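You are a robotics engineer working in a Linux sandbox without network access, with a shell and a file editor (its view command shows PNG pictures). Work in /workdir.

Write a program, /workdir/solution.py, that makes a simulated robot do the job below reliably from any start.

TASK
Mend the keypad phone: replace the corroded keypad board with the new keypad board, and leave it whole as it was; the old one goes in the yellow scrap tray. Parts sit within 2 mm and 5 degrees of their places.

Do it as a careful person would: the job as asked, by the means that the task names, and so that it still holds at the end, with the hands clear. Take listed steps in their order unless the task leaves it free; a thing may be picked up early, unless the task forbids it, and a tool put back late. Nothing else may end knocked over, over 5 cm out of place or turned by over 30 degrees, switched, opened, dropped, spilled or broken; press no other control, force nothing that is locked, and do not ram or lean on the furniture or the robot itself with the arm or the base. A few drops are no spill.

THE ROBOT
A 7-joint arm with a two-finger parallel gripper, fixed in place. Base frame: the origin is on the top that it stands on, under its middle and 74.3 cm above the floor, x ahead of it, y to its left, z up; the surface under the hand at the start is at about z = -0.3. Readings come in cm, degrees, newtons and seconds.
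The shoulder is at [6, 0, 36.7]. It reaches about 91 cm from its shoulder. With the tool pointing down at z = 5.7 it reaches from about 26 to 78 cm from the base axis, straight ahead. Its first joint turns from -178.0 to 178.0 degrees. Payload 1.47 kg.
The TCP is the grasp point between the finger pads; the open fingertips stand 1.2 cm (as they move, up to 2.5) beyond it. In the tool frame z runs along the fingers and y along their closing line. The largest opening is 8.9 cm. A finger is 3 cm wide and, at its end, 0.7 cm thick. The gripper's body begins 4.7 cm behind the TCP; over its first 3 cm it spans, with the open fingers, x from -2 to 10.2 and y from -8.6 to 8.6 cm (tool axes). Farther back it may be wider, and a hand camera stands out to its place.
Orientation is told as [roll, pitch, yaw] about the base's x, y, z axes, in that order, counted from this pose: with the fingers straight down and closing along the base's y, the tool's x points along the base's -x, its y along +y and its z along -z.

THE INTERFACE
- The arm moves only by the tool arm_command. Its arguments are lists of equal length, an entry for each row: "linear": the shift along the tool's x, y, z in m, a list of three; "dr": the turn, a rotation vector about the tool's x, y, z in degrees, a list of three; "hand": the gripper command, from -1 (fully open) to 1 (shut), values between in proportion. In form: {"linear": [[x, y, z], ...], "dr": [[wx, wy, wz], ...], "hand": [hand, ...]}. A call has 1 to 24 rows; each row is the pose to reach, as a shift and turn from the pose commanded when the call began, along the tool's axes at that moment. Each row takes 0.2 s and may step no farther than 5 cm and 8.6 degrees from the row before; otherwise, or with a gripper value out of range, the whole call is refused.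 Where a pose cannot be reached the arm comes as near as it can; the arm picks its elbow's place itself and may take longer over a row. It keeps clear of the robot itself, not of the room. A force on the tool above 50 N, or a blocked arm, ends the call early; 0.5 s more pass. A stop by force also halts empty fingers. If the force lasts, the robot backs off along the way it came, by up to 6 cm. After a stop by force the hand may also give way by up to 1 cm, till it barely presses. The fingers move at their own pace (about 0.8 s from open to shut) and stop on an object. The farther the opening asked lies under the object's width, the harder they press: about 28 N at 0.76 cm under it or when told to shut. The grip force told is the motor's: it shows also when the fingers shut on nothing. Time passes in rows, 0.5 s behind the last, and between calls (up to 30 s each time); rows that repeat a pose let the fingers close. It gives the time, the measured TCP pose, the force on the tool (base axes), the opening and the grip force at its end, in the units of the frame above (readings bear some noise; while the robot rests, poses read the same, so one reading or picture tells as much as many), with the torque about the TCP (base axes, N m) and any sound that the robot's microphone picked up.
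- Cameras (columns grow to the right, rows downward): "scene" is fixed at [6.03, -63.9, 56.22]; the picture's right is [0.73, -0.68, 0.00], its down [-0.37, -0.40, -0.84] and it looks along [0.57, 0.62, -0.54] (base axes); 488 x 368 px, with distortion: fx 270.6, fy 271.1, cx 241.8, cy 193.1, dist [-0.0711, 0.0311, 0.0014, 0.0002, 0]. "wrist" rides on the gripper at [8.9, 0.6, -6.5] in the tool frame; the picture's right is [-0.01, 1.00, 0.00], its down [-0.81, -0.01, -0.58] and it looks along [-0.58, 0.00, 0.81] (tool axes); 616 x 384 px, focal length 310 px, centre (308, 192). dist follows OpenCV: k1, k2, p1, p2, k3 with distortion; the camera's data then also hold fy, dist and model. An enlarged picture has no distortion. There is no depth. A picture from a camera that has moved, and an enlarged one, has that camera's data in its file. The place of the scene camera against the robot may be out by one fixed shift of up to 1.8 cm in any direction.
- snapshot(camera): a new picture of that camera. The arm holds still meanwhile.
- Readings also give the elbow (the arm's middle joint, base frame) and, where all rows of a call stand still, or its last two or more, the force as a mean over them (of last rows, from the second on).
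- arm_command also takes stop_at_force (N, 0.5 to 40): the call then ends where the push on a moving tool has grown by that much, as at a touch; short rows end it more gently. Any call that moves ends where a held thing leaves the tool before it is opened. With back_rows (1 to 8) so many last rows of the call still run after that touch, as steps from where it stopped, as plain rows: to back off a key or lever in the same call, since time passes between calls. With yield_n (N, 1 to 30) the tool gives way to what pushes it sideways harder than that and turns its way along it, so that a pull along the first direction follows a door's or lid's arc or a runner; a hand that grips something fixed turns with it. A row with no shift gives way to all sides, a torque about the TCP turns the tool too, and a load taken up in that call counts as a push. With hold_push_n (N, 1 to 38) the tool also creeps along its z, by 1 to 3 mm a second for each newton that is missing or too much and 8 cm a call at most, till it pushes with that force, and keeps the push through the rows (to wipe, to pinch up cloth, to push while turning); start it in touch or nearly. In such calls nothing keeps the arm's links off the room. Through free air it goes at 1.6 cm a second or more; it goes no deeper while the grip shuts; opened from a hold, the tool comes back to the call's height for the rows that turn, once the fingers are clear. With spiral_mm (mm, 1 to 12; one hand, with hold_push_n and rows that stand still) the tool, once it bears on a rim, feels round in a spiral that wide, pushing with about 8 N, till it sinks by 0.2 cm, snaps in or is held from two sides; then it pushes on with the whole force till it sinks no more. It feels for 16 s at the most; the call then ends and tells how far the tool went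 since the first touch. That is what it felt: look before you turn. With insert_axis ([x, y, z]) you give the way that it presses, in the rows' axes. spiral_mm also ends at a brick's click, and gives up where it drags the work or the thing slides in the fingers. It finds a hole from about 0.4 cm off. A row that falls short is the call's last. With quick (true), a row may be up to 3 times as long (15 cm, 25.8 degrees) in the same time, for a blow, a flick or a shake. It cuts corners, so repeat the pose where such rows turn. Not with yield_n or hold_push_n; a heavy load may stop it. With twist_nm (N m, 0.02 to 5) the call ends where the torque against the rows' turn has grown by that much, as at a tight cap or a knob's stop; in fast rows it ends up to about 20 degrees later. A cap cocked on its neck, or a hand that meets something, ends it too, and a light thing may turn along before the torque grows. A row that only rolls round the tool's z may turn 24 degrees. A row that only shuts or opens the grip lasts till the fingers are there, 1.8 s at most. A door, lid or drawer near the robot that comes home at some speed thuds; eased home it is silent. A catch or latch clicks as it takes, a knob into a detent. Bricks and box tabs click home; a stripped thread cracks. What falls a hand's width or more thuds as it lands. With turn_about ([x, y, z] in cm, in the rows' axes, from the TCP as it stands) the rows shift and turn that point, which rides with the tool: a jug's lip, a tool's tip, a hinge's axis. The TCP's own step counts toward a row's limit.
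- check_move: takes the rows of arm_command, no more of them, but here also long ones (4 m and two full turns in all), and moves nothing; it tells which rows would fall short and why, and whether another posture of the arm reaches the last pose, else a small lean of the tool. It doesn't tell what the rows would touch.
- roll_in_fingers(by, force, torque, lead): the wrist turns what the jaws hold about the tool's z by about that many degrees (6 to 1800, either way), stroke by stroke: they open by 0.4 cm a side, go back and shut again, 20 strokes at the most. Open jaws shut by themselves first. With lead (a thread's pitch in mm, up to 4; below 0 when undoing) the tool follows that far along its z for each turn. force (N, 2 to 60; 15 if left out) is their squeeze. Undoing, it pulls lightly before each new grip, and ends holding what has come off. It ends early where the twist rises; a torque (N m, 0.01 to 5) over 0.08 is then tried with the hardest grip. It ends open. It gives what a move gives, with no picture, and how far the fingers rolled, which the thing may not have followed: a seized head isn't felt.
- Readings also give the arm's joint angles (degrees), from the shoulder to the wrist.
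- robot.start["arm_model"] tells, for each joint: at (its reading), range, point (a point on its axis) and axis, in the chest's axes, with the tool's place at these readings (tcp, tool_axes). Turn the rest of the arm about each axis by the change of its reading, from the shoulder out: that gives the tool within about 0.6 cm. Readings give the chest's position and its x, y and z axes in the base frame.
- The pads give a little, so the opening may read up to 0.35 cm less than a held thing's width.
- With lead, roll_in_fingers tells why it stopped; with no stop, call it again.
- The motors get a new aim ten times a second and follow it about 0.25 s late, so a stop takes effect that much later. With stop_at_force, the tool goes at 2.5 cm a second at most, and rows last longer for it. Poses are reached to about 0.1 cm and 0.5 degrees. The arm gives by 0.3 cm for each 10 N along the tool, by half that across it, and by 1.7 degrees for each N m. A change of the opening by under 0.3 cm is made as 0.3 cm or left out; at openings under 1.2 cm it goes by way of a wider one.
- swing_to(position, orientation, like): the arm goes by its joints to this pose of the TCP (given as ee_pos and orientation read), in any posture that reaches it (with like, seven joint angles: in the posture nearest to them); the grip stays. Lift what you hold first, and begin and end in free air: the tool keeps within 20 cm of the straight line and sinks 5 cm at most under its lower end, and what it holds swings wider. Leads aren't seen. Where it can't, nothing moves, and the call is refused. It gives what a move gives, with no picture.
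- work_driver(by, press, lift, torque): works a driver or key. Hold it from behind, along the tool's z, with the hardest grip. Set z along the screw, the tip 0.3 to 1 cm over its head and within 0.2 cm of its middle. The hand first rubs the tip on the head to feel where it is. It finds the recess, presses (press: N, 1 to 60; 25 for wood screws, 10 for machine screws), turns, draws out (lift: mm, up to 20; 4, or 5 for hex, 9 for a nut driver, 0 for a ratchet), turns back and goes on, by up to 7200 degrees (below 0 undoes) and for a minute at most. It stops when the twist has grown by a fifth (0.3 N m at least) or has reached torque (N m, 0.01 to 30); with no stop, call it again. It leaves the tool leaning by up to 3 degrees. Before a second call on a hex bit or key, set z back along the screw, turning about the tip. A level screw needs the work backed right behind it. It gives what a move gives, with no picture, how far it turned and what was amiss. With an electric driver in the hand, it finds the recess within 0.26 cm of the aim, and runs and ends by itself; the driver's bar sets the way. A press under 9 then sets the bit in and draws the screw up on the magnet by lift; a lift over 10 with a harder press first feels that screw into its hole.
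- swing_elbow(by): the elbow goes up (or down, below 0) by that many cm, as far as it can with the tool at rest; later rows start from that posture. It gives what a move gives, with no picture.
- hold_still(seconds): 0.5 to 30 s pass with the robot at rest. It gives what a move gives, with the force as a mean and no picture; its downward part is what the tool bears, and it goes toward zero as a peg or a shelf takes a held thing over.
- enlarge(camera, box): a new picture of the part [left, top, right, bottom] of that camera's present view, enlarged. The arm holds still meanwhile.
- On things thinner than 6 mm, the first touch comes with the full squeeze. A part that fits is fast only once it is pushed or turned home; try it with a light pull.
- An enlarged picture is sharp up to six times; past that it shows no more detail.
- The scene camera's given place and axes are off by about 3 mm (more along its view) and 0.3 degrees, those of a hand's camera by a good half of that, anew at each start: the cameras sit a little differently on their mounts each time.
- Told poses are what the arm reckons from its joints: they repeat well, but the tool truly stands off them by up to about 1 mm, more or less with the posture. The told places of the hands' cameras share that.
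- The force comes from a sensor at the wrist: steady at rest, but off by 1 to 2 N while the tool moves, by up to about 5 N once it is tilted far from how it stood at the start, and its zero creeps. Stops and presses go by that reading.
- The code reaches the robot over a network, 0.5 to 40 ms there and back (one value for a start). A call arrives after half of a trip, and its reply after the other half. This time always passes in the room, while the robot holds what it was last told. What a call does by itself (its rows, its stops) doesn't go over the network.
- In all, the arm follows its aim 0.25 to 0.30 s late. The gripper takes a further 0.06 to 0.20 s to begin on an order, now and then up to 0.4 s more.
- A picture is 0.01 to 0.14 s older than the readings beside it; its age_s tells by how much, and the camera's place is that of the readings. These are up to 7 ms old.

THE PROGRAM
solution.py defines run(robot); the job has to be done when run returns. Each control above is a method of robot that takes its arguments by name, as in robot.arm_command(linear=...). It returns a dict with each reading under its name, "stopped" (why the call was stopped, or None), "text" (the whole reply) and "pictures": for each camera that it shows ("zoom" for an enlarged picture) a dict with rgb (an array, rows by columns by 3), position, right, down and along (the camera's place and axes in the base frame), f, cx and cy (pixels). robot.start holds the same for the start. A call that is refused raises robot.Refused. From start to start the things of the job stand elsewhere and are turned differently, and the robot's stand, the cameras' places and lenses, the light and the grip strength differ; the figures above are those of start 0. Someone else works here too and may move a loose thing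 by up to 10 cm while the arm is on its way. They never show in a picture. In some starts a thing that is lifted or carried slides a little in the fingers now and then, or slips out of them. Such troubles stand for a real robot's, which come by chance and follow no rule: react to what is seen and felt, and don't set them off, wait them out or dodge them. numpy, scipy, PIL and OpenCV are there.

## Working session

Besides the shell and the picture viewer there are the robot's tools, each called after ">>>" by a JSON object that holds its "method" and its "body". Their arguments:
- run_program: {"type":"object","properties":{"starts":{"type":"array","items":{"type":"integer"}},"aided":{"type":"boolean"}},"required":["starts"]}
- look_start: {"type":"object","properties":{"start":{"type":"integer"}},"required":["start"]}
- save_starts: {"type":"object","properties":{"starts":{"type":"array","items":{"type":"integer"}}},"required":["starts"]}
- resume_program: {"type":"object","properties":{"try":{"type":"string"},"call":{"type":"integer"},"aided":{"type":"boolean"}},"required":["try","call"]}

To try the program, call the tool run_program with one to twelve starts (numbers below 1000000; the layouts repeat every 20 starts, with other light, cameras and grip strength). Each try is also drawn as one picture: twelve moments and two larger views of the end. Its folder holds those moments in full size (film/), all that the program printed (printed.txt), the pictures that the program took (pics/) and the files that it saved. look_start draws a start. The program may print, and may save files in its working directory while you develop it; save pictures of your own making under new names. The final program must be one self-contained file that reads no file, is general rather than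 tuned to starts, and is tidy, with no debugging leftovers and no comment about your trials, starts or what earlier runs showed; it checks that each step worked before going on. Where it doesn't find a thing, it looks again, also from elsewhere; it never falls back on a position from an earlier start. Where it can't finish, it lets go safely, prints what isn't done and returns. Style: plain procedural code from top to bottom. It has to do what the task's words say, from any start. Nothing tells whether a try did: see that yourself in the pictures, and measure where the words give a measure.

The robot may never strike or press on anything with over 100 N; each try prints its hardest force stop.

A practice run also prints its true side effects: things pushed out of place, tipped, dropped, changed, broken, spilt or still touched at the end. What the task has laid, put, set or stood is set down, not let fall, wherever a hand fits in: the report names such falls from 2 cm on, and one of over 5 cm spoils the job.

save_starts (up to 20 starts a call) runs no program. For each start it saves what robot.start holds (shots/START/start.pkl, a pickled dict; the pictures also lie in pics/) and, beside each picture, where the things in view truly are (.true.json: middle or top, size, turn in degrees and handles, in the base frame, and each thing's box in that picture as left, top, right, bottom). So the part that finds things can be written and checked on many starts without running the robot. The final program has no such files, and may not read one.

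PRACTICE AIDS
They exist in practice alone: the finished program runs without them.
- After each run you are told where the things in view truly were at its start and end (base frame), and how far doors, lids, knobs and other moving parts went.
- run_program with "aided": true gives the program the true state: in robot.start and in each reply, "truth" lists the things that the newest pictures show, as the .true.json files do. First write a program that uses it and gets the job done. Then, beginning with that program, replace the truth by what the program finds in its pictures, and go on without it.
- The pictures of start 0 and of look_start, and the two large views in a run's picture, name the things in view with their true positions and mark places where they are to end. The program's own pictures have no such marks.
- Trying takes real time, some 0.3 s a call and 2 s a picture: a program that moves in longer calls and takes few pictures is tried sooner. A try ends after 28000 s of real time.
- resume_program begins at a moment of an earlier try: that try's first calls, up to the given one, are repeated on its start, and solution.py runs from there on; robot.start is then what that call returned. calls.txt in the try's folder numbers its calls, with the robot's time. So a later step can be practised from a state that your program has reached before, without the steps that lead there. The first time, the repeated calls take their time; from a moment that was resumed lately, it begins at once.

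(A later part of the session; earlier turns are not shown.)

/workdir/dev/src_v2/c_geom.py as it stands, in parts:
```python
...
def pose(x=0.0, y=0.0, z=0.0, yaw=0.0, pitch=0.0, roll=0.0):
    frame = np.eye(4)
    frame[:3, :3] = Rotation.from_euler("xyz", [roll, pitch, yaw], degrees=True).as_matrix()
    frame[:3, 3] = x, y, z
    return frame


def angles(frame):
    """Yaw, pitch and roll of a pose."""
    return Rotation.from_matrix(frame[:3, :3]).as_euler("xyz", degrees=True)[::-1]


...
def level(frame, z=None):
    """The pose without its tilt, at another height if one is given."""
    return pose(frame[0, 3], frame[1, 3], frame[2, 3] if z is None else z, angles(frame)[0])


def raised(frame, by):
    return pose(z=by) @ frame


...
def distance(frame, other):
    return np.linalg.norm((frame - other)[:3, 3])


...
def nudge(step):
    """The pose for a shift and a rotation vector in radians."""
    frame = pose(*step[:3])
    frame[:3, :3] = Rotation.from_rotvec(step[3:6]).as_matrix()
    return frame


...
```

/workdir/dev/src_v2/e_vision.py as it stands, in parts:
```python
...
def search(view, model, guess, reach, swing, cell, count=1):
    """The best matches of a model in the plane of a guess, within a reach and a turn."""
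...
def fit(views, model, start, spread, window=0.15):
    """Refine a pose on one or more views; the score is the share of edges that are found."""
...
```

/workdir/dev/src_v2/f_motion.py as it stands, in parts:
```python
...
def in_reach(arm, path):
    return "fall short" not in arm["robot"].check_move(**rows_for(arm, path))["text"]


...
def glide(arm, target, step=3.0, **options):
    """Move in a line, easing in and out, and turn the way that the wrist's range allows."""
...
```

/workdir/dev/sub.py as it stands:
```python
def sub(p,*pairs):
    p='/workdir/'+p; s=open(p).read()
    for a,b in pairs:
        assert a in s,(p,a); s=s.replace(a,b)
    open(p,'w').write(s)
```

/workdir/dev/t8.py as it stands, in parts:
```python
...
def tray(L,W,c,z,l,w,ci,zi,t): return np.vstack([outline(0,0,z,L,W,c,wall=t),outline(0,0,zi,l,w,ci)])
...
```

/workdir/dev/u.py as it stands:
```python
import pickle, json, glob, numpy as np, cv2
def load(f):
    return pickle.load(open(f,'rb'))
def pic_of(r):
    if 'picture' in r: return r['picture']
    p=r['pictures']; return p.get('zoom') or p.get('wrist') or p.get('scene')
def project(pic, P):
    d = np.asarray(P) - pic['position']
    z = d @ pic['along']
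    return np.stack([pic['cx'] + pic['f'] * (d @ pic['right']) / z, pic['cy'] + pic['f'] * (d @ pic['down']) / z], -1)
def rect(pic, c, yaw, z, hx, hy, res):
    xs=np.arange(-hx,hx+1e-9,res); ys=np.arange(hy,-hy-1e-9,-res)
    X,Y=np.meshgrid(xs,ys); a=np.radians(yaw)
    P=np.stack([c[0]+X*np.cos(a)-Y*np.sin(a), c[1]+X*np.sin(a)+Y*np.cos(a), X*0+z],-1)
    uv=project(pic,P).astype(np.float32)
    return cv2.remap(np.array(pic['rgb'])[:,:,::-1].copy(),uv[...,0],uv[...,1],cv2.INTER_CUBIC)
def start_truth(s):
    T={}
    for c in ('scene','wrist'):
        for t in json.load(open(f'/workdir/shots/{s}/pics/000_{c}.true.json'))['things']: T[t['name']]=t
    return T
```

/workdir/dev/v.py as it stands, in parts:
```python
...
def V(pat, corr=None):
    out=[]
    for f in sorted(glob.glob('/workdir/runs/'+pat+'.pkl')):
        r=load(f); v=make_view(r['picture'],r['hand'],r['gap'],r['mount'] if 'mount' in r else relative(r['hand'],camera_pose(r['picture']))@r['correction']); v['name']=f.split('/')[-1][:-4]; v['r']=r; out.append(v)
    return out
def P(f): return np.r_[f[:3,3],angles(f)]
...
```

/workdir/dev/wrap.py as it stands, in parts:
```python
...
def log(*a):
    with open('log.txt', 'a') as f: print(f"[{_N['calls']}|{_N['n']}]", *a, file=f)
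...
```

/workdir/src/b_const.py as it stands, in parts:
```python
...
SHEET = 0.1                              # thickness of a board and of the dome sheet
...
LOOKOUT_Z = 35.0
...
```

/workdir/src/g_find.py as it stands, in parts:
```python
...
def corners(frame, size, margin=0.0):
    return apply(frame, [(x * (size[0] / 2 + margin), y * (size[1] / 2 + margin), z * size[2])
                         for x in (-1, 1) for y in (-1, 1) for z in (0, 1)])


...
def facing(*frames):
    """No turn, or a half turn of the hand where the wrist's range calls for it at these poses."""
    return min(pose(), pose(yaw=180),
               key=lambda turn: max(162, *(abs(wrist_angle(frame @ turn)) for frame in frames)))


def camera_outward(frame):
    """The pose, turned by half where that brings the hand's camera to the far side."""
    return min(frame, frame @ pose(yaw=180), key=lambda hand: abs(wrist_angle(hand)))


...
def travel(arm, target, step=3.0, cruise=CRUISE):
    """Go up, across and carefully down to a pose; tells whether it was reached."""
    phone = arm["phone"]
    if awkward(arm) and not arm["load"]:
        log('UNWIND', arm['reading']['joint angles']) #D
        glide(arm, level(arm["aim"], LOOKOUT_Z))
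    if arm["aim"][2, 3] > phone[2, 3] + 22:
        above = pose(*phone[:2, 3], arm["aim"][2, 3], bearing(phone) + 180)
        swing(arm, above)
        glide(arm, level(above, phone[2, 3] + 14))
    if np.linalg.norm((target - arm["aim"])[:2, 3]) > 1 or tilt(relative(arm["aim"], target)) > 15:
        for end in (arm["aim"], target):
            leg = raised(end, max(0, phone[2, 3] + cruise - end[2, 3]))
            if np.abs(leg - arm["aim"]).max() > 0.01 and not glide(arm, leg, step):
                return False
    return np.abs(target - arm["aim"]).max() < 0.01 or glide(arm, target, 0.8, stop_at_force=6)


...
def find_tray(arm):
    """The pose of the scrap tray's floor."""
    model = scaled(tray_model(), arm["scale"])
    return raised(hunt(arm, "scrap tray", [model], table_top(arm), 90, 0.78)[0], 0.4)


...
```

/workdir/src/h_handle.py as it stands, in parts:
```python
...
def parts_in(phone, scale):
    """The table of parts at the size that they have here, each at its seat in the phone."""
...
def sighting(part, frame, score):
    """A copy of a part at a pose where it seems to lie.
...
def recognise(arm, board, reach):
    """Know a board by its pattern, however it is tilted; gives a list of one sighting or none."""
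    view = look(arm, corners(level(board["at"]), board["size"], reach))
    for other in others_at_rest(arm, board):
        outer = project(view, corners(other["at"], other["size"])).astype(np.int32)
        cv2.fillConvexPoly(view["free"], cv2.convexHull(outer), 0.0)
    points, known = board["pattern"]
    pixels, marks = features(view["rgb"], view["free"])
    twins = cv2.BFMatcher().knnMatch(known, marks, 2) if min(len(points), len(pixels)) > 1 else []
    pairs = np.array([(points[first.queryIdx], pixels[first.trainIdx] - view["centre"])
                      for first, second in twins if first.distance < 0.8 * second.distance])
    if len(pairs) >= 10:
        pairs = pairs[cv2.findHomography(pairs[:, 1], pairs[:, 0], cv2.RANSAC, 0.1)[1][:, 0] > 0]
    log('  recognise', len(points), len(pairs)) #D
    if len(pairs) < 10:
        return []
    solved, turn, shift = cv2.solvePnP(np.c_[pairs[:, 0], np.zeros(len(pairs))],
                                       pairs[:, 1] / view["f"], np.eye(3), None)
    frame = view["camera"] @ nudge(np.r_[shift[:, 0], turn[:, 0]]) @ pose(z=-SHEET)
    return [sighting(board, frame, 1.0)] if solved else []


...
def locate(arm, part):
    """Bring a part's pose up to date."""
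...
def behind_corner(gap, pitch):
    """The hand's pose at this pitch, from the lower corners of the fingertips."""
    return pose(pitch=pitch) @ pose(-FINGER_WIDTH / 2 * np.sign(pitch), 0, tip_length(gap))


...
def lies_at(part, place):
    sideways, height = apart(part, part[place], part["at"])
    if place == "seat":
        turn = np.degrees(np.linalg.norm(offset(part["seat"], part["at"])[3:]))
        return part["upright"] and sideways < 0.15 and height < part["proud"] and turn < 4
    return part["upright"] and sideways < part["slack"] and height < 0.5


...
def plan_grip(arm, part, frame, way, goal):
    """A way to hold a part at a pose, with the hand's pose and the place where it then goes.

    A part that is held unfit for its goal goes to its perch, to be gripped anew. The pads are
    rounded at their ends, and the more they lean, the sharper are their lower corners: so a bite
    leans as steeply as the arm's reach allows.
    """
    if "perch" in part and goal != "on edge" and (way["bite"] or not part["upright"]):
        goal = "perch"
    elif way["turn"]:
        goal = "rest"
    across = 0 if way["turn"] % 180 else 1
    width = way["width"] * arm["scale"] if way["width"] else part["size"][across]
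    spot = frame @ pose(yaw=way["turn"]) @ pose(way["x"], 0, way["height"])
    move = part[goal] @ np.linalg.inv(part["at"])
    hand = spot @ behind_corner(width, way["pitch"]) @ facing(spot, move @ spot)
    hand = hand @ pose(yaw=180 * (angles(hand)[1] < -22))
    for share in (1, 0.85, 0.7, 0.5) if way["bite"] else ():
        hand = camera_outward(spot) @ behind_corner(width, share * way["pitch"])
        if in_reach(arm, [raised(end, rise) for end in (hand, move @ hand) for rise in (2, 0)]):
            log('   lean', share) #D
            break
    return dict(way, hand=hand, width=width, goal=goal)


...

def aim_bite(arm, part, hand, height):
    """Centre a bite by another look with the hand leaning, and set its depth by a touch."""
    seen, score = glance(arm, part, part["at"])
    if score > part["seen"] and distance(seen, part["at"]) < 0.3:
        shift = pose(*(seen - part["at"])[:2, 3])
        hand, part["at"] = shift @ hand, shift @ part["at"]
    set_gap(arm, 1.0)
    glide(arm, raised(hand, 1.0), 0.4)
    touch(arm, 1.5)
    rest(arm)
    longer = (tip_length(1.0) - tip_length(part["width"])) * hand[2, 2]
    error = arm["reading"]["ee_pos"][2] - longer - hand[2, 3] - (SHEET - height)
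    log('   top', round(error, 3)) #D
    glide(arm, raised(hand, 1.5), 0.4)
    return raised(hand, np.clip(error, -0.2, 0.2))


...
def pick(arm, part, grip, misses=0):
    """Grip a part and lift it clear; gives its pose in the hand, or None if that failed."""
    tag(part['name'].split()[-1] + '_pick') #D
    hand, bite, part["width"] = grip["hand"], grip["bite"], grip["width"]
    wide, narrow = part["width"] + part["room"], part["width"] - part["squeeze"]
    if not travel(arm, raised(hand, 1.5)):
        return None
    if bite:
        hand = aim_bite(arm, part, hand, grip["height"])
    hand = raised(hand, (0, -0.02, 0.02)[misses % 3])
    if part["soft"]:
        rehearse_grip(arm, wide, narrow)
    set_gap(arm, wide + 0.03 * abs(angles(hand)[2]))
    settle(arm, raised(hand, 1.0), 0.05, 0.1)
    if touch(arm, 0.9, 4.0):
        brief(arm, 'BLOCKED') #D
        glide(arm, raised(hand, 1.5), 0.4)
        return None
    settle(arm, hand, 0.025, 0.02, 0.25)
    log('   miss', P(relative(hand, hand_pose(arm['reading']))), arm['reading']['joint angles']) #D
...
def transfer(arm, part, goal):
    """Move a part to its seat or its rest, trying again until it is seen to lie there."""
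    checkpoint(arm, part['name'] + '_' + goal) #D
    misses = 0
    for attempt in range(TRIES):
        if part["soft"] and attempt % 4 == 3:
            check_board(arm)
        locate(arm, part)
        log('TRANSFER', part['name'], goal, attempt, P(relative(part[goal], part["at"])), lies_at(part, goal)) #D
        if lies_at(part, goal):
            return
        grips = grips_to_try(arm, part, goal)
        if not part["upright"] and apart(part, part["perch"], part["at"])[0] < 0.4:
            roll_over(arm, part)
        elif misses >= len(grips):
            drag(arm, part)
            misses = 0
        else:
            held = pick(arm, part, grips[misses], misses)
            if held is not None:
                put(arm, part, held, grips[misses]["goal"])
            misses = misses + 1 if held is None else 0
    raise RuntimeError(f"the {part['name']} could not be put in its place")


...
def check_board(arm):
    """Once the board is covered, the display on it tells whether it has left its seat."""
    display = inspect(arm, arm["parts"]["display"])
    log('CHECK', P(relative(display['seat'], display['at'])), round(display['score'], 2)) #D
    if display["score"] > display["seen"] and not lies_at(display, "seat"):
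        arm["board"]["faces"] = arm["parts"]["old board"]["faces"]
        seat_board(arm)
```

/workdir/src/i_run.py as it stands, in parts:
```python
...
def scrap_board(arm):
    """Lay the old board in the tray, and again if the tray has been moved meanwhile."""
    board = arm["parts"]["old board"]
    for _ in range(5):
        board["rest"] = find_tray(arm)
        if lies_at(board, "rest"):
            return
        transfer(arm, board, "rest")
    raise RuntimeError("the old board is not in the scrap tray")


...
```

```bash
cd /workdir; dev/S 051; grep -c UNWIND runs/051*/log.txt; bash dev/L 051_start218 "hunt scrap" ; bash dev/L 051_start218 | sed -n '/TRANSFER old board rest 0/,/TRANSFER new board seat 0/p' | grep -v "TRUE new\|below" | cut -c1-150
```

```text
051_start212 DROP SOUGHT fron>2 keym>4 dome>3 disp>1 earp>1 old>1 new<1 earp<1 new<1 disp<1 DROP dome<3 DROP SOUGHT keym<2 DROP fron<2 P12:0.12 P20:0.13 P28:0.02 | The phone is mended and the corroded board i
051_start213 DROP fron>2 DROP keym>2 DROP BLK dome>4 disp>1 earp>1 old>1 new<1 earp<1 SOUGHT disp<3 DROP SOUGHT dome<3 keym<2 DROP fron<2 P12:0.09 P20:0.10 P28:0.00 | The phone is mended and the corroded board i
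051_start214 DROP SOUGHT fron>2 DROP SOUGHT keym>3 DROP SOUGHT dome>4 disp>1 earp>1 old>1 new<1 SOUGHT earp<1 disp<1 DROP SOUGHT dome<3 DROP SOUGHT keym<3 DROP SOUGHT fron<2 P12:0.12 P20:0.12 P28:-0.01 | The phone is mended and the corroded board i
051_start215 DROP SOUGHT fron>2 DROP SOUGHT keym>2 DROP SOUGHT REACH BLK REACH UNSEEN dome>7 disp>1 earp>1 old>1 REACH REACH REACH REACH new<2 earp<1 disp<1 dome<2 DROP SOUGHT keym<2 DROP fron<2 P12:0.10 P20:-0.03 | The phone is mended and the corroded board i
051_start216 REACH DROP SOUGHT DRAG fron>3 keym>1 b DROP dome>8 disp>1 earp>1 old>1 REACH new<1 earp<1 disp<1 DROP SOUGHT dome<3 DROP SOUGHT keym<2 DROP fron<2 P12:0.12 P20:0.00 | The phone is mended and the corroded board i
051_start217 DROP SOUGHT fron>2 DROP SOUGHT UNSEEN SOUGHT keym>3 dome>2 disp>1 earp>2 old>1 new<1 earp<1 disp<1 DROP dome<4 keym<1 DROP SOUGHT fron<2 P12:0.12 P20:-0.01 | The phone is mended and the corroded board i
051_start218 fron>1 DROP SOUGHT keym>2 DROP SOUGHT SOUGHT dome>6 disp>1 earp>1 SLIP DRAG SOUGHT DRAG SOUGHT DRAG DRAG DRAG BLK DRAG SLIP old>12 new<1 SOUGHT earp<1 disp<1 dome<1 DROP SOUGHT keym<2 fron<1 P12:0.12 P20:0.09 P28:-0.02 | The phone is mended and the corroded board i
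051_start220 DROP SOUGHT fron>2 DROP SOUGHT keym>2 REACH REACH REACH REACH REACH dome>13 disp>1 earp>1 old>1 new<1 earp<1 disp<1 DROP SOUGHT dome<3 keym<1 DROP SOUGHT fron<2 P12:0.12 P20:0.12 P28:-0.01 | The phone is mended and the corroded board i
runs/051_start212/log.txt:0
runs/051_start213/log.txt:0
runs/051_start214/log.txt:1
runs/051_start215/log.txt:3
runs/051_start216/log.txt:2
runs/051_start217/log.txt:0
runs/051_start218/log.txt:0
runs/051_start220/log.txt:1
[51|15] hunt scrap tray .96 .98 [37.471 16.3 -.239 -125.262]
[709|138] hunt scrap tray .96 .98 [37.407 16.279 -.239 -125.262]
[1169|234] hunt scrap tray .95 .98 [35.946 18.005 -.239 -125.262]
[721|141] TRANSFER old board rest 0 [-2.198 13.225 2.106 -14.018 . .] False
[727|141] miss [.008 .017 -.003 -.021 -.2 -.1] [8.6, 30.4, 4.0, 131.8, -6.7, 18.2, -22.3]
[728|141] grip .028 .017 [49.49, 10.42, 4.42] [-.1, -.2, -139.3] F [.1, -.4, .5] gap 4.15 grip 18.0 []
[731|142] measure old board 1 [.005 .026 -. .037] .74 free [-.008 .023 .019 .079 .169 .03] .76 bow .0
[731|142] up [49.47, 10.4, 5.44] [-.1, -.2, -139.3] F [.3, .1, -.3] gap 4.15 grip 17.8 []
[731|142] TRUE corroded keypad board [49.5, 10.4, 3.5] [10.8, 4.2, .5] -139.0 0 [3.3, 3.8]
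[732|142] STOPPED [43.69, 13.23, 5.43] [.1, .1, -132.6] F [.3, .2, .2] gap 3.92 grip .0 ['stopped in row 8: the held thing left the tool; th']
[732|142] CARRY STOPPED
[732|142] TRUE corroded keypad board [44.4, 14.0, .8] [10.8, 4.2, .5] -134.0 24 [-.2, 1.9]
[734|143] measure old board 1 [-.252 .545 . -.936] .33 free [-.343 .551 .085 -1.073 1.111 .881] .38 bow .0
[745|146] measure old board 3 [-.223 .254 -.336 -.871] .36 free [-.235 .228 -.269 -.837 -.333 4.161] .45 bow .0
[745|146] LOCATE old board [-.235 .228 -.269 -.837 -.333 4.161] .45 True .3
[745|146] TRUE corroded keypad board [44.4, 14.0, .8] [10.8, 4.2, .5] -134.0 24 [-.2, 1.9]
[745|146] TRANSFER old board rest 1 [-1.348 7.151 -.269 -8.175 -.333 4.161] False
[746|146] lean 1
[746|146] clearances [np.float64(-2.6), np.float64(-2.27), np.float64(-2.59), np.float64(-2.61)]
[746|146] DRAG old board [44.009 13.269 .204 135. . .]
[751|146] dragged [43.01, 14.41, 4.2] [-.5, -10.8, 135.5] F [.8, -1.3, 4.3] gap .0 grip 22.0 []
[754|146] dragged [42.56, 14.78, 4.24] [-.4, -10.8, 135.5] F [1.2, -.7, 2.7] gap .0 grip 22.2 []
[757|146] dragged [42.12, 15.22, 4.24] [-.4, -10.8, 135.5] F [.4, -.7, 2.1] gap .0 grip 22.5 []
[760|146] dragged [41.71, 15.59, 4.22] [-.4, -10.8, 135.4] F [.8, -.9, 2.5] gap .0 grip 22.4 []
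[772|149] measure old board 3 [-.009 -.696 -.004 9.258] .31 free [.003 -.697 -.015 9.422 -.326 -.242] .32 bow .0
[772|149] LOCATE old board [-.009 -.694 .046 9.211 .996 -4.054] .31 True .3
[772|149] TRUE corroded keypad board [44.5, 14.0, .8] [10.8, 4.2, .5] -134.0 19 [-.2, 1.9]
[781|152] measure old board 3 [.304 -.327 -.038 4.093] .2 free [.01 .048 .032 -.027 .163 -2.362] .36 bow .0
[785|153] recognise 590 75
[790|155] triangulated True .3 [44.644 14.071 1.815 -133.92 -.548 -19.396] .38
[799|158] measure old board 3 [-.924 -.244 .081 .269] .25 free [-.058 .019 .122 .013 -.902 -21.846] .34 bow .0
[803|159] recognise 590 79
[808|161] triangulated True .3 [44.443 13.89 .866 -132.625 5.112 -.903] .36
[817|164] measure old board 3 [-.329 .164 -.354 -2.098] .28 free [-.22 .142 -.635 -1.616 -1.61 1.853] .39 bow .0
[821|165] recognise 590 43
[826|167] triangulated True .3 [44.641 14.028 1.739 -134.072 -1.245 -18.518] .44
[835|170] measure old board 3 [-.833 -.26 .058 .417] .27 free [.022 -.007 .1 -.037 -2.208 -21.299] .35 bow .0
[839|171] recognise 590 29
[844|173] triangulated True .3 [44.827 14.141 1.99 -134.12 -1.569 -24.115] .39
[853|176] measure old board 3 [-.267 -.326 -.031 .553] .26 free [-.085 .044 .126 .097 -1.988 -28.791] .44 bow .0
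[853|176] SOUGHT old board [44.918 14.17 2.116 -134.022 -1.988 -28.791] .44 True .3
[853|176] TRUE corroded keypad board [44.5, 14.0, .8] [10.8, 4.2, .5] -134.0 19 [-.2, 1.9]
[853|176] TRANSFER old board rest 2 [-2.614 7.35 1.955 -8.761 -1.988 -28.791] False
[854|176] lean 1
[854|176] clearances [np.float64(-.79), np.float64(-.39), np.float64(-.7), np.float64(-.89)]
[854|176] DRAG old board [45.033 14.072 2.39 -45. . .]
[861|176] dragged [45.99, 13.28, 3.89] [.3, -11.0, -44.5] F [-5.5, 3.2, 5.9] gap .0 grip 20.6 []
[864|176] dragged [46.39, 12.83, 4.18] [.3, -11.1, -44.5] F [-5.4, 3.0, 6.9] gap .0 grip 20.7 []
[867|176] dragged [46.83, 12.43, 4.39] [.3, -11.1, -44.5] F [-5.2, 2.8, 6.4] gap .0 grip 20.1 []
[879|179] measure old board 3 [-.742 -.518 -.048 -5.035] .28 free [-.733 -.479 -.095 -4.929 .482 -3.479] .29 bow .0
[879|179] LOCATE old board [-.743 -.443 -.269 -3.464 4.16 28.578] .28 True .3
[879|179] TRUE corroded keypad board [44.5, 14.0, .8] [10.8, 4.2, .5] -134.0 19 [-.2, 1.9]
[888|182] measure old board 3 [.388 .021 -.126 -.03] .33 free [.402 .026 -.176 .17 .982 1.092] .35 bow .0
[892|183] recognise 616 5
[894|184] candidate True .3 .67 [45.054 14.34 1.261 -134.022 . .]
[894|184] candidate True .3 .59 [45.493 13.571 1.261 -136.14 . .]
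[903|188] triangulated True .3 [44.615 14.048 .4 -134.51 2.57 18.548] .47
[903|188] triangulated True .3 [45.782 13.682 2.049 -136.072 4.363 2.274] .25
[912|191] measure old board 3 [.126 .116 -.217 .62] .35 free [.215 .101 -.264 .222 -1.189 4.262] .46 bow .0
[916|192] recognise 616 45
[921|194] triangulated True .3 [45.155 14.218 2.472 -133.938 -.632 -37.136] .34
[921|194] SOUGHT old board [44.537 13.824 .136 -134.288 -1.189 4.262] .46 True .3
[921|194] TRUE corroded keypad board [44.5, 14.0, .8] [10.8, 4.2, .5] -134.0 19 [-.2, 1.9]
[921|194] TRANSFER old board rest 3 [-2.111 7.239 -.025 -9.026 -1.189 4.262] False
[922|194] lean 1
[922|194] clearances [np.float64(-2.39), np.float64(-2.04), np.float64(-2.33), np.float64(-2.38)]
[922|194] DRAG old board [44.524 13.844 .448 120. . .]
[927|194] dragged [43.73, 15.27, 3.27] [.0, -10.9, 120.3] F [-.1, .0, .9] gap .0 grip 22.8 []
[930|194] dragged [43.42, 15.78, 2.56] [.0, -10.8, 120.3] F [.1, -1.0, 2.5] gap .0 grip 21.7 []
[933|194] dragged [43.13, 16.3, 2.56] [-.1, -10.8, 120.3] F [.5, -1.1, 2.5] gap .0 grip 21.9 []
[936|194] dragged [42.93, 16.75, 2.54] [-.2, -10.7, 120.3] F [.9, -1.4, 4.0] gap .0 grip 22.2 []
[948|197] measure old board 3 [-.127 .16 -.37 -6.194] .64 free [-.129 .162 -.365 -6.208 .107 -.153] .65 bow .0
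[948|197] LOCATE old board [-.135 .133 -.378 -6.266 .72 -4.366] .64 True .3
[948|197] TRUE corroded keypad board [43.6, 15.7, .0] [10.8, 4.2, .5] -141.0 0 [-.2, .3]
[957|200] measure old board 3 [-.003 -.004 .014 .12] .74 free [-.003 -.003 .015 .103 .091 -.098] .75 bow .0
[957|200] TRANSFER old board rest 4 [-3.136 5.416 -.38 -15.101 . -.] False
[958|200] lean 1
[958|200] clearances [np.float64(-.18), np.float64(-1.31), np.float64(-.18), np.float64(-2.48)]
[969|203] measure old board 3 [-.043 .006 .029 .154] .77 free [-.04 .007 .029 .13 .17 -.152] .79 bow .0
[969|203] LOCATE old board [-.043 .006 .029 .154 . -.] .77 True .3
[969|203] TRUE corroded keypad board [43.6, 15.7, .0] [10.8, 4.2, .5] -140.0 0 [-.2, .3]
[969|203] TRANSFER old board rest 5 [-3.177 5.432 -.366 -14.947 .001 -.] False
[970|203] lean 1
[970|203] clearances [np.float64(-.17), np.float64(-1.3), np.float64(-.17), np.float64(-2.46)]
[982|206] measure old board 3 [.009 .035 -.007 .413] .74 free [.013 .037 -.01 .409 .032 -.25] .75 bow .0
[982|206] LOCATE old board [.009 .035 -.007 .413 -.001 .] .74 True .3
[982|206] TRUE corroded keypad board [43.7, 15.7, .0] [10.8, 4.2, .5] -140.0 0 [-.2, .3]
[982|206] TRANSFER old board rest 6 [-3.159 5.464 -.369 -14.534 . -.] False
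[983|206] lean 1
[983|206] clearances [np.float64(-.17), np.float64(-1.3), np.float64(-.17), np.float64(-2.47)]
[983|206] DRAG old board [43.692 15.704 .105 45. . .]
[989|206] dragged [44.77, 16.85, 2.57] [.0, -11.3, 45.6] F [-1.2, .0, 3.0] gap .0 grip 22.4 []
[992|206] dragged [45.12, 17.31, 2.56] [.0, -11.3, 45.6] F [-.5, -.9, 2.8] gap .0 grip 22.0 []
[995|206] dragged [45.56, 17.65, 2.55] [-.1, -11.3, 45.6] F [-1.0, -.9, 3.0] gap .0 grip 22.0 []
[998|206] dragged [45.97, 18.1, 2.56] [.0, -11.3, 45.6] F [-.6, -.4, 2.7] gap .0 grip 21.6 []
[1011|209] measure old board 3 [.161 .126 .037 .022] .72 free [.165 .126 .039 -.016 .243 .046] .74 bow .0
[1011|209] LOCATE old board [.161 .126 .037 .022 .001 -.] .72 True .3
[1011|209] TRUE corroded keypad board [45.2, 17.0, .0] [10.8, 4.2, .5] -140.0 0 [-.2, .3]
[1011|209] TRANSFER old board rest 7 [-5.14 5.917 -.351 -14.512 .001 -.] False
[1012|209] lean 1
[1012|209] clearances [np.float64(-2.45), np.float64(-1.97), np.float64(-.15), np.float64(-2.45)]
[1024|212] measure old board 3 [.013 .014 -.027 -.035] .65 free [.029 .014 -.035 -.071 .232 -.231] .67 bow .0
[1024|212] LOCATE old board [.013 .014 -.027 -.035 -. -.] .65 True .3
[1024|212] TRUE corroded keypad board [45.2, 17.0, .0] [10.8, 4.2, .5] -140.0 0 [-.2, .3]
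[1024|212] TRANSFER old board rest 8 [-5.124 5.928 -.364 -14.547 . -.] False
[1025|212] lean 1
[1025|212] clearances [np.float64(-2.46), np.float64(-1.98), np.float64(-.16), np.float64(-2.46)]
[1025|212] DRAG old board [45.205 17.041 .11 30. . .]
[1030|212] dragged [46.5, 17.82, 2.56] [.0, 11.2, -149.6] F [-.9, -1.2, 4.3] gap .0 grip 21.8 []
[1033|212] dragged [46.95, 18.16, 2.55] [.0, 11.1, -149.6] F [-.7, -.7, 3.1] gap .0 grip 22.2 []
[1036|212] dragged [47.57, 18.43, 2.57] [-.1, 11.1, -149.6] F [-.6, -.6, 2.7] gap .0 grip 22.1 []
[1039|212] dragged [47.93, 18.73, 2.55] [-.1, 11.1, -149.6] F [-.9, -.8, 3.0] gap .0 grip 22.0 []
[1051|215] measure old board 3 [.609 -.098 -.03 -.044] .67 free [.611 -.097 -.031 -.055 .054 -.155] .68 bow .0
[1051|215] LOCATE old board [.609 -.098 -.03 -.044 -. .] .67 True .3
[1051|215] TRUE corroded keypad board [46.6, 17.8, .0] [10.8, 4.2, .5] -140.0 0 [-.2, .3]
[1060|218] measure old board 3 [-.007 -.005 .027 -.016] .7 free [-.004 -.003 .02 -.046 .1 -.478] .72 bow .0
[1060|218] TRANSFER old board rest 9 [-6.566 6.598 -.366 -14.606 . -.] False
[1061|218] lean 1
[1061|218] clearances [np.float64(-2.46), np.float64(-.84), np.float64(-2.46), np.float64(-.18)]
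[1067|218] BLOCKED [48.73, 19.64, 2.72] [.3, .4, -139.8] F [-.1, -.4, .3] gap 4.88 grip .1 ['stopped in row 7: the force on the tool changed by']
[1078|221] measure old board 3 [.026 -.011 -.008 -.038] .7 free [.027 -.01 -.012 -.06 .16 -.21] .71 bow .0
[1078|221] LOCATE old board [.026 -.011 -.008 -.038 -. .] .7 True .3
[1078|221] TRUE corroded keypad board [46.6, 17.8, .0] [10.8, 4.2, .5] -140.0 0 [-.2, .3]
[1078|221] TRANSFER old board rest 10 [-6.543 6.58 -.37 -14.645 . -.] False
[1079|221] lean 1
[1079|221] clearances [np.float64(-2.47), np.float64(-2.16), np.float64(-2.47), np.float64(-.18)]
[1079|221] DRAG old board [46.557 17.823 .104 75. . .]
[1085|221] dragged [46.95, 19.34, 2.57] [-.1, -11.0, 75.5] F [.0, -1.2, 3.0] gap .0 grip 22.0 []
[1088|221] dragged [47.12, 19.93, 2.57] [-.2, -11.1, 75.5] F [-.1, -1.1, 2.8] gap .0 grip 21.8 []
[1091|221] dragged [47.24, 20.55, 2.56] [-.1, -11.0, 75.5] F [-.2, -1.3, 2.7] gap .0 grip 22.4 []
[1094|221] dragged [47.4, 21.07, 2.57] [-.1, -11.0, 75.5] F [-.7, -1.4, 4.0] gap .0 grip 22.3 []
[1107|224] measure old board 3 [.128 .273 .028 .119] .71 free [.133 .274 .027 .098 .176 -.16] .73 bow .0
[1107|224] LOCATE old board [.128 .273 .028 .119 . -.] .71 True .3
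[1107|224] TRUE corroded keypad board [47.2, 19.6, .0] [10.8, 4.2, .5] -140.0 0 [-.2, .3]
[1107|224] TRANSFER old board rest 11 [-8.414 6.05 -.356 -14.526 . -.] False
[1108|224] lean 1
[1108|224] clearances [np.float64(-.16), np.float64(0.15), np.float64(-2.45), np.float64(-.16)]
[1112|225] measure old board 1 [-.003 .013 -. -.096] .76 free [-.003 .011 .007 -.093 .275 .21] .79 bow .0
[1116|225] top .012
[1134|225] miss [.009 -.017 .018 .176 -. .036] [14.8, 36.6, 5.1, 140.6, -15.2, -16.2, -6.7]
[1135|225] grip .093 .024 [47.72, 20.1, 2.75] [.1, 20.0, -139.6] F [.2, -.5, .2] gap 3.72 grip 15.9 []
[1138|226] measure old board 1 [-.039 .003 -. -.023] .74 free [-.036 .002 -.015 -.053 .103 -.165] .79 bow .0
[1138|226] up [47.71, 20.1, 3.75] [.1, 20.0, -139.6] F [.0, -.3, -.2] gap 3.72 grip 16.5 []
[1138|226] TRUE corroded keypad board [47.2, 19.7, 1.0] [10.8, 4.2, .5] -140.0 0 [.8, 1.3]
[1141|226] CARRY STOPPED
[1141|226] TRUE corroded keypad board [37.4, 16.2, 2.3] [10.8, 4.2, .5] -126.0 1 [2.0, 2.6]
[1154|229] measure old board 3 [.099 -.604 .076 1.149] .63 free [.098 -.602 .076 1.093 .268 -.239] .66 bow .0
[1154|229] LOCATE old board [.099 -.604 .076 1.149 . -.] .63 True .3
[1154|229] TRUE corroded keypad board [36.9, 16.5, .4] [10.8, 4.2, .5] -124.0 0 [.2, .7]
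[1163|232] measure old board 3 [.024 -.006 -.066 -.053] .64 free [.024 -.01 -.068 . -.195 .278] .65 bow .0
[1163|232] TRANSFER old board rest 12 [.138 -.56 .005 1.224 -. .] True
[1169|234] hunt scrap tray .95 .98 [35.946 18.005 -.239 -125.262]
[1180|237] measure new board 3 [.023 .021 -.03 .01] .79 free [.024 .022 -.033 -.007 -.07 -.048] .79 bow .0
[1180|237] LOCATE new board [.023 .021 -.03 .01 -.001 .] .79 True .3
[1180|237] TRUE corroded keypad board [36.9, 16.5, .4] [10.8, 4.2, .5] -124.0 0 [.2, .7]
[1180|237] TRANSFER new board seat 0 [24.411 -2.046 -1.217 -16.187 -. -.] False
```

```bash
cd /workdir && bash dev/L 051_start220 | sed -n '/TRANSFER dome sheet rest 0/,/TRANSFER dome sheet rest 13/p' | grep -E "TRANSFER|REACH|lean|top|grip [-.]|FAILED|miss|UNW|HARN|measure dome sheet 1|below" | cut -c1-135 | head -n 64; bash dev/L 051_start215 "REACH|UNW" | cut -c1-100
```

```text
[320|64] TRANSFER dome sheet rest 0 [17.833 -.792 1.346 -.767 . -.] False
[328|65] measure dome sheet 1 [.009 .05 -. -.105] .87 free [-.014 .044 -.077 -.127 .391 .004] .94 bow .0
[332|65] top -.043
[344|65] miss [.012 .021 .015 .079 .1 .155] [13.2, 52.1, 38.2, 124.3, 71.5, -50.3, -37.8]
[345|65] grip .077 .007 [48.15, 23.57, 4.92] [-.1, 29.6, 174.4] F [-.2, .5, -.5] gap 3.71 grip .0 []
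[356|69] measure dome sheet 1 [.292 .205 -. -.088] .38 free [.224 .101 -.285 -.807 3.701 7.765] .43 bow .0
[356|69] below .88
[356|69] up [48.2, 23.57, 5.97] [-.1, 29.6, 174.4] F [-.3, .4, -.9] gap 3.71 grip .0 []
[356|69] PICK FAILED dome sheet bite 
[369|72] TRANSFER dome sheet rest 1 [17.816 -.798 1.339 -.957 . .] False
[377|73] measure dome sheet 1 [.004 .076 -. .036] .92 free [-.01 .075 -.048 .021 .492 -.018] .94 bow .0
[381|73] top -.033
[400|73] miss [.017 .014 .006 -.189 .1 -.091] [13.0, 52.2, 38.4, 124.4, 71.1, -50.5, -37.2]
[401|73] grip .077 -.003 [48.12, 23.6, 4.9] [-.2, 30.1, 174.6] F [-.2, .3, -.6] gap 3.71 grip .1 []
[412|77] measure dome sheet 1 [.362 .227 . .285] .36 free [.301 .134 -.271 -.255 3.024 6.772] .43 bow .06
[412|77] below .92
[412|77] up [48.11, 23.58, 6.03] [-.2, 30.1, 174.6] F [-.2, .4, -.6] gap 3.71 grip .1 []
[412|77] PICK FAILED dome sheet bite 
[425|80] TRANSFER dome sheet rest 2 [17.818 -.744 1.338 -.532 . .] False
[426|80] lean 1
[428|80] REACH [47.29, 23.74, 6.41] [-.1, 53.3, -164.4] F [-.1, .3, -.9] gap 4.25 grip .1 ['out of reach, approached as far as the arm 
[447|86] TRANSFER dome sheet rest 3 [17.82 -.73 1.332 -.47 . -.] False
[448|86] lean 1
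[450|86] REACH [47.29, 23.66, 6.42] [.4, 53.0, -165.0] F [.0, .3, -.7] gap 4.25 grip .1 ['out of reach, approached as far as the arm ca
[460|89] TRANSFER dome sheet rest 4 [17.85 -.748 1.323 -.612 . .] False
[468|90] measure dome sheet 1 [.048 .104 -. .11] .93 free [.041 .103 -.022 .097 .194 -.03] .94 bow .0
[472|90] top -.003
[484|90] miss [-.001 .022 -.016 -.056 .1 .132] [73.6, 48.2, -29.9, 114.0, 146.5, -7.8, -86.3]
[485|90] grip .017 -.013 [48.23, 23.66, 4.92] [.1, 30.1, 174.6] F [.2, .3, .0] gap 3.77 grip .2 []
[496|94] measure dome sheet 1 [.309 .171 . .188] .37 free [.254 .071 -.246 -.337 2.93 7.97] .42 bow .0
[496|94] below .92
[496|94] up [48.23, 23.65, 5.98] [.1, 30.1, 174.6] F [.1, .3, -.5] gap 3.71 grip .1 []
[496|94] PICK FAILED dome sheet bite 
[509|97] TRANSFER dome sheet rest 5 [17.824 -.781 1.313 -.556 . .] False
[510|97] lean 1
[512|97] REACH [47.32, 23.68, 6.42] [-.5, 53.1, -164.5] F [.2, .3, -.5] gap 4.25 grip .1 ['out of reach, approached as far as the arm c
[522|100] TRANSFER dome sheet rest 6 [17.778 -.771 1.331 -.842 . .] False
[530|101] measure dome sheet 1 [.084 .062 -. .321] .94 free [.08 .061 -.015 .34 .104 -.09] .95 bow .0
[534|101] top -.003
[546|101] miss [.012 .001 .003 -.029 .1 .117] [72.8, 48.1, -30.5, 112.9, 154.3, -8.3, -94.9]
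[547|101] grip .077 -.003 [48.17, 23.63, 4.95] [.1, 30.1, 174.4] F [.1, .2, -.7] gap 3.71 grip .1 []
[558|105] measure dome sheet 1 [.339 .195 -. .25] .35 free [.288 .084 -.262 -.352 2.969 8.852] .47 bow .0
[558|105] below .9
[558|105] up [48.17, 23.64, 6.01] [.1, 30.1, 174.4] F [.0, .2, -.7] gap 3.71 grip .0 []
[558|105] PICK FAILED dome sheet bite 
[580|111] TRANSFER dome sheet rest 7 [17.81 -.754 1.321 -.615 -. .] False
[581|111] lean 1
[583|111] REACH [47.34, 23.64, 6.47] [.3, 53.3, -164.6] F [.1, .0, -.5] gap 4.25 grip .1 ['out of reach, approached as far as the arm c
[593|114] TRANSFER dome sheet rest 8 [17.776 -.778 1.332 -.522 . .] False
[594|114] lean 1
[596|114] REACH [47.23, 23.7, 6.4] [-.3, 53.1, -165.1] F [.3, .2, -.6] gap 4.25 grip .0 ['out of reach, approached as far as the arm ca
[606|117] TRANSFER dome sheet rest 9 [17.799 -.789 1.32 -.717 . .] False
[614|118] measure dome sheet 1 [-.005 .059 -. -.026] .9 free [-.022 .057 -.056 -.031 .32 .029] .94 bow .0
[618|118] top -.033
[627|118] miss [-.004 -.005 -.006 -.051 . .229] [5.8, 58.1, 46.6, 123.0, 69.4, -57.7, -42.2]
[628|118] grip .077 -.003 [48.12, 23.62, 4.92] [.2, 30.0, 174.5] F [-.1, .5, -.5] gap 3.71 grip .0 []
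[639|122] measure dome sheet 1 [-.446 .166 -. .013] .37 free [-.779 .067 -.836 -.933 7.857 2.532] .5 bow .0
[639|122] below .92
[639|122] up [48.1, 23.62, 5.99] [.2, 30.0, 174.5] F [.0, .3, -.7] gap 3.71 grip .0 []
[639|122] PICK FAILED dome sheet bite 
[652|125] TRANSFER dome sheet rest 10 [17.85 -.795 1.316 -2.106 . .] False
[660|126] measure dome sheet 1 [-.008 .03 -. -.08] .91 free [-.019 .027 -.037 -.116 .455 .049] .93 bow .0
[664|126] top -.033
[673|126] miss [-.007 .023 -.019 .113 -.1 -.065] [18.3, 49.4, 32.8, 124.1, 73.8, -46.3, -35.3]
[414|86] UNWIND [40.2, 52.7, -22.4, 85.6, -155.6, -46.5, 15.8]
[541|119] REACH [40.52, 23.39, 5.92] [-.4, 65.9, -146.6] F [.8, -.5, -.5] gap 8.88 grip .0 ['out of 
[591|125] REACH [40.58, 23.5, 5.91] [1.5, 57.8, -159.4] F [1.1, -.6, -.6] gap 4.35 grip .0 ['out of 
[595|126] UNWIND [46.9, 45.7, -21.1, 102.2, -154.3, -37.3, 19.7]
[633|130] UNWIND [18.0, 41.1, 36.3, 124.8, 118.2, -31.5, -70.0]
[827|167] REACH [72.89, 21.98, 5.83] [.0, .3, -2.6] F [1.0, -.6, -1.1] gap 4.35 grip .2 ['out of rea
[829|167] REACH [72.82, 22.04, 5.98] [.0, .3, -2.6] F [1.4, -.5, -.4] gap 4.35 grip .1 ['out of reac
[832|168] REACH [72.79, 21.79, 5.97] [.0, .3, -2.6] F [1.5, -.5, -.1] gap 4.35 grip .0 ['out of reac
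[835|169] REACH [74.68, 21.8, 5.95] [.0, .3, -2.6] F [1.1, .3, -.7] gap 4.35 grip .1 ['out of reach,
```

```bash
cd /workdir && cat > dev/t25.py <<'E'
import glob,re,collections
C=collections.Counter()
for d in sorted(glob.glob('/workdir/runs/0[345]*')):
    L=open(d+'/log.txt').read().split('\n'); cur=False; out=[]
    s=int(d.split('start')[-1])%20
    for l in L:
        if 'TRANSFER' in l: cur='dome sheet rest' in l
        if not cur: continue
        m=re.search(r'miss .*\] (\[.*\])',l)
        if m: J=[round(x) for x in eval(m[1])]
        m=re.search(r'\] grip \S+ \S+ \[.*?\] \[\S+, (\S+),',l)
        if m and abs(float(m[1]))>20: out.append([round(float(m[1])),J,'ok'])
        if 'PICK FAILED' in l and 'bite' in l: out[-1][2]='b' if 'binds' in l else 'F'
        if 'REACH' in l: out.append([0,[0]*7,'R'])
    B=s in (0,4,8,15,16)
    for p,J,r in out: C[B,round(p/3)*3,J[5]>0,r]+=1
    if B and out: print(d[-12:],' '.join(f'{p}{r}' for p,J,r in out),out[-1][1])
for k in sorted(C): print(k,C[k])
E
python dev/t25.py; python - <<'E'
import pickle
s=pickle.load(open('/workdir/shots/0/start.pkl','rb'))
m=s['arm_model']; print(m if not isinstance(m,dict) else {k:(v if k!='joints' else [(j['range'],j['point'],j['axis'],j['at']) for j in v]) for k,v in m.items()})
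E
cat dev/t_reach.py | head -40
```

```text
{'at': [55.39, -15.54, 7.48, 132.66, 2.29, 62.84, -118.43], 'range': [[-175.0, 175.0], [-116.0, 118.0], [-175.0, 175.0], [-3.0, 181.0], [-175.0, 175.0], [-95.0, 178.0], [-175.0, 175.0]], 'point': [[6.0, 0.0, 0.0], [6.0, 0.0, 0.0], [1.54, -6.46, 28.23], [3.83, -1.94, 29.63], [19.75, 28.1, 20.84], [19.75, 28.1, 20.84], [23.36, 34.77, 11.13]], 'axis': [[0.0, 0.0, 1.0], [-0.823, 0.5681, 0.0], [-0.1522, -0.2205, 0.9635], [-0.8872, 0.4601, -0.0349], [0.4234, 0.7819, -0.4575], [-0.8792, 0.4765, 0.0007], [-0.0012, -0.0007, -1.0]], 'slides': [False, False, False, False, False, False, False], 'tcp': [23.34, 34.76, -3.85], 'tool_axes': [[-1.0, 0.0005, 0.0012], [0.0005, 1.0, -0.0007], [-0.0012, -0.0007, -1.0]]}
from v import *
from u import start_truth
for s in range(20):
    T=start_truth(s)
    if s==0: print({k:list(v.items())[:6] for k,v in T.items() if 'mat' in k or 'tray' in k})
    def F(n):
        if n not in T: return None
        t=T[n]; v=list(t.values()); return pose(*v[1], v[3])
    def d(f): return '   --     ' if f is None else f"r{np.hypot(f[0,3]-6,f[1,3]):3.0f} w{wrist_angle(f):5.0f}"
    ph=F('red front shell'); m=F('spare parts mat')
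    out=[s, 'ph',d(ph)]
    if m is not None and ph is not None:
        m=pose(*m[:3,3],angles(ph)[0])
        out+=['mat',relative(ph,m)[:2,3].round()]+[d(m@pose(*p['rest'])) for p in PARTS.values() if 'rest' in p]
    nb=F('new keypad board'); tr=F('yellow scrap tray')
    out+=['nb',d(nb), None if nb is None or ph is None else P(relative(ph,nb))[[0,1,3]].round(),'tr',d(tr), None if tr is None or ph is None else P(relative(ph,tr))[[0,1,3]].round()]
    print(*out)Traceback (most recent call last):
  File "/workdir/dev/t25.py", line 13, in <module>
    if 'PICK FAILED' in l and 'bite' in l: out[-1][2]='b' if 'binds' in l else 'F'
                                           ~~~^^^^
IndexError: list index out of range
```

```bash
cd /workdir && sed -i "s/if 'PICK FAILED' in l and 'bite' in l:/if 'PICK FAILED' in l and 'bite' in l and out:/" dev/t25.py && python dev/t25.py
```

```text
s/042_start0 60ok [38, 66, 17, 127, 52, -79, -1]
/042_start16 60ok [-43, 92, 55, 110, 22, -93, -50]
s/042_start4 60b [35, 66, 19, 127, 47, -81, -4]
s/042_start8 60ok [34, 67, 20, 127, 44, -82, -6]
s/048_start0 51ok [20, 65, 34, 128, 50, -79, -16]
/048_start16 60ok [-44, 93, 56, 110, 22, -93, -51]
s/048_start4 60F 60ok [36, 66, 18, 127, 47, -80, -3]
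/049_start16 30F 60ok [-42, 92, 54, 110, 23, -93, -49]
s/049_start4 30F 30ok [41, 42, 9, 128, 69, -30, -24]
s/049_start8 30F 30ok [45, 41, 6, 129, 65, -28, -21]
050_start200 30F 60ok [37, 66, 18, 126, 53, -80, -2]
050_start204 30F 60b 60F 51ok [106, 77, -55, 143, -4, -33, 92]
050_start208 30F 30ok [45, 41, 5, 129, 65, -27, -21]
051_start215 30F 60ok 0R 0R 27ok [38, 45, 19, 135, 71, -38, -13]
051_start216 30F 60b 30F 30F 60ok 58ok [10, 69, 17, 122, 68, -76, 2]
051_start220 30F 30F 0R 0R 30F 0R 30F 0R 0R 30F 30F 60ok [36, 67, 19, 125, 53, -81, -2]
(False, 27, True, 'ok') 1
(False, 33, False, 'ok') 1
(False, 39, False, 'ok') 1
(False, 48, False, 'F') 1
(False, 48, False, 'ok') 1
(False, 60, False, 'F') 4
(False, 60, False, 'b') 1
(False, 60, False, 'ok') 19
(False, 60, True, 'F') 4
(False, 60, True, 'b') 1
(False, 60, True, 'ok') 4
(True, 0, False, 'R') 7
(True, 27, False, 'ok') 1
(True, 30, False, 'F') 16
(True, 30, False, 'ok') 3
(True, 51, False, 'ok') 2
(True, 57, False, 'ok') 1
(True, 60, False, 'F') 2
(True, 60, False, 'b') 3
(True, 60, False, 'ok') 10
```

```bash
cd /workdir && cp -r src dev/src_v3 && cat > /tmp/e.py <<'E'
import sys; sys.path.insert(0,'/workdir/dev')
from sub import sub
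sub('src/g_find.py',('''        for end in (arm["aim"], target):
            leg = raised(end, max(0, phone[2, 3] + cruise - end[2, 3]))
            if np.abs(leg - arm["aim"]).max() > 0.01 and not glide(arm, leg, step):
                return False
''','''        here, there = (raised(end, max(0, phone[2, 3] + cruise - end[2, 3]))
                       for end in (arm["aim"], target))
        risen = distance(here, arm["aim"]) < 0.01 or glide(arm, here, step)
        if (arm["load"] and not risen) or not glide(arm, there, step):
            return False
'''))
sub('src/h_handle.py',('''    """Know a board by its pattern, however it is tilted; gives a list of one sighting or none."""''',
'''    """Know a board by its pattern; gives a sighting for each of the two tilts that would fit."""'''),
('''    solved, turn, shift = cv2.solvePnP(np.c_[pairs[:, 0], np.zeros(len(pairs))],
                                       pairs[:, 1] / view["f"], np.eye(3), None)
    frame = view["camera"] @ nudge(np.r_[shift[:, 0], turn[:, 0]]) @ pose(z=-SHEET)
    return [sighting(board, frame, 1.0)] if solved else []
''','''    _, turns, shifts, _ = cv2.solvePnPGeneric(
        np.c_[pairs[:, 0], np.zeros(len(pairs))], pairs[:, 1] / view["f"], np.eye(3), None,
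        flags=cv2.SOLVEPNP_IPPE)
    return [sighting(board, view["camera"] @ nudge(np.r_[shift, turn][:, 0]) @ pose(z=-SHEET), 1.0)
            for shift, turn in zip(shifts, turns) if np.isfinite(shift + turn).all()]
'''),
('''    A part that is held unfit for its goal goes to its perch, to be gripped anew. The pads are
    rounded at their ends, and the more they lean, the sharper are their lower corners: so a bite
    leans as steeply as the arm's reach allows.
    """''','''    A part that is held unfit for its goal goes to its perch or its rest, to be gripped anew.
    """'''),
('''    hand = spot @ behind_corner(width, way["pitch"]) @ facing(spot, move @ spot)
    hand = hand @ pose(yaw=180 * (angles(hand)[1] < -22))
    for share in (1, 0.85, 0.7, 0.5) if way["bite"] else ():
        hand = camera_outward(spot) @ behind_corner(width, share * way["pitch"])
        if in_reach(arm, [raised(end, rise) for end in (hand, move @ hand) for rise in (2, 0)]):
            log('   lean', share) #D
            break
    return''','''    if way["bite"]:
        hand = camera_outward(spot) @ behind_corner(width, way["pitch"])
    else:
        hand = spot @ behind_corner(width, way["pitch"]) @ facing(spot, move @ spot)
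        hand = hand @ pose(yaw=180 * (angles(hand)[1] < -22))
    return'''),
('''def aim_bite(arm, part, hand, height):''','''def steepest_bite(arm, part, grip, afresh):
    """Lean half way over a part, and from there find the steepest pose that is in reach.

    The pads are rounded at their ends: the more they lean, the sharper are their lower corners.
    """
    width, pitch = grip["width"], grip["pitch"]
    move = part[grip["goal"]] @ np.linalg.inv(part["at"])
    spot = grip["hand"] @ np.linalg.inv(behind_corner(width, pitch))
    hands = [spot @ behind_corner(width, share * pitch) for share in (1, 0.85, 0.7, 0.5)]
    if afresh:
        glide(arm, level(arm["aim"], LOOKOUT_Z))
    travel(arm, raised(hands[-1], 2))
    for hand in hands:
        if in_reach(arm, [raised(end, rise) for end in (hand, move @ hand) for rise in (2, 0)]):
            break
    log('   lean', angles(hand)[1].round(), arm['reading']['joint angles']) #D
    return hand


def aim_bite(arm, part, hand, height):'''),
('''    if not travel(arm, raised(hand, 1.5)):
        return None
    if bite:''','''    if bite:
        hand = steepest_bite(arm, part, grip, misses % 2)
    if not travel(arm, raised(hand, 1.5)):
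        return None
    if bite:'''),
('''            check_board(arm)
        locate(arm, part)
        log('TRANSFER\'''','''            check_board(arm)
        if (part["name"], goal) == ("old board", "rest"):
            part["rest"] = find_tray(arm)
        locate(arm, part)
        log('TRANSFER\''''))
sub('src/i_run.py',('''    """Lay the old board in the tray, and again if the tray has been moved meanwhile."""
    board = arm["parts"]["old board"]
    for _ in range(5):
        board["rest"] = find_tray(arm)
        if lies_at(board, "rest"):
            return
        transfer(arm, board, "rest")
    raise RuntimeError("the old board is not in the scrap tray")
''','''    """Lay the old board in the scrap tray."""
    transfer(arm, arm["parts"]["old board"], "rest")
'''))
E
python /tmp/e.py; cat src/c_geom.py | sed -n '/def distance/,/^def tip/p'; cd dev; cat > t26.py <<'E'
from v import *
import pickle
log=lambda *a: print(*a)
st=pickle.load(open(glob.glob('/workdir/runs/051_start218/state_new_board_seat*')[0],'rb'))
arm=dict(st); arm['parts']=parts_in(arm['phone'],arm['scale'])
for k,f in st['_poses'].items(): arm['parts'][k].update(f)
for n in (153,159,165,171,192):
    w=V(f'051_start218/{n}_*')[0]
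    look=lambda a,p: w
    print([P(s['at']) for s in recognise(arm,arm['parts']['old board'],4)])
E
python t26.py; cd ..; python dev/build.py dev
```

```text
def distance(frame, other):
    return np.linalg.norm((frame - other)[:3, 3])


def apply(frame, points):
    return np.asarray(points) @ frame[:3, :3].T + frame[:3, 3]


def nudge(step):
    """The pose for a shift and a rotation vector in radians."""
    frame = pose(*step[:3])
    frame[:3, :3] = Rotation.from_rotvec(step[3:6]).as_matrix()
    return frame


def offset(origin, frame):
    """The step for which origin @ nudge(step) is frame."""
    between = relative(origin, frame)
    return np.r_[between[:3, 3], Rotation.from_matrix(between[:3, :3]).as_rotvec()]


def wrap(angle):
    return (angle + 180.0) % 360.0 - 180.0


def tip_length(gap):Traceback (most recent call last):
  File "/workdir/dev/t26.py", line 10, in <module>
    print([P(s['at']) for s in recognise(arm,arm['parts']['old board'],4)])
                               ~~~~~~~~~^^^^^^^^^^^^^^^^^^^^^^^^^^^^^^^^^
  File "/workdir/src/h_handle.py", line 118, in recognise
    view = look(arm, corners(level(board["at"]), board["size"], reach))
  File "/workdir/src/f_motion.py", line 116, in look
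    rest(arm)
    ~~~~^^^^^
  File "/workdir/src/f_motion.py", line 89, in rest
    arm["reading"] = arm["robot"].hold_still(seconds=0.5)
                     ~~~^^^^^^^^^
KeyError: 'robot'
```

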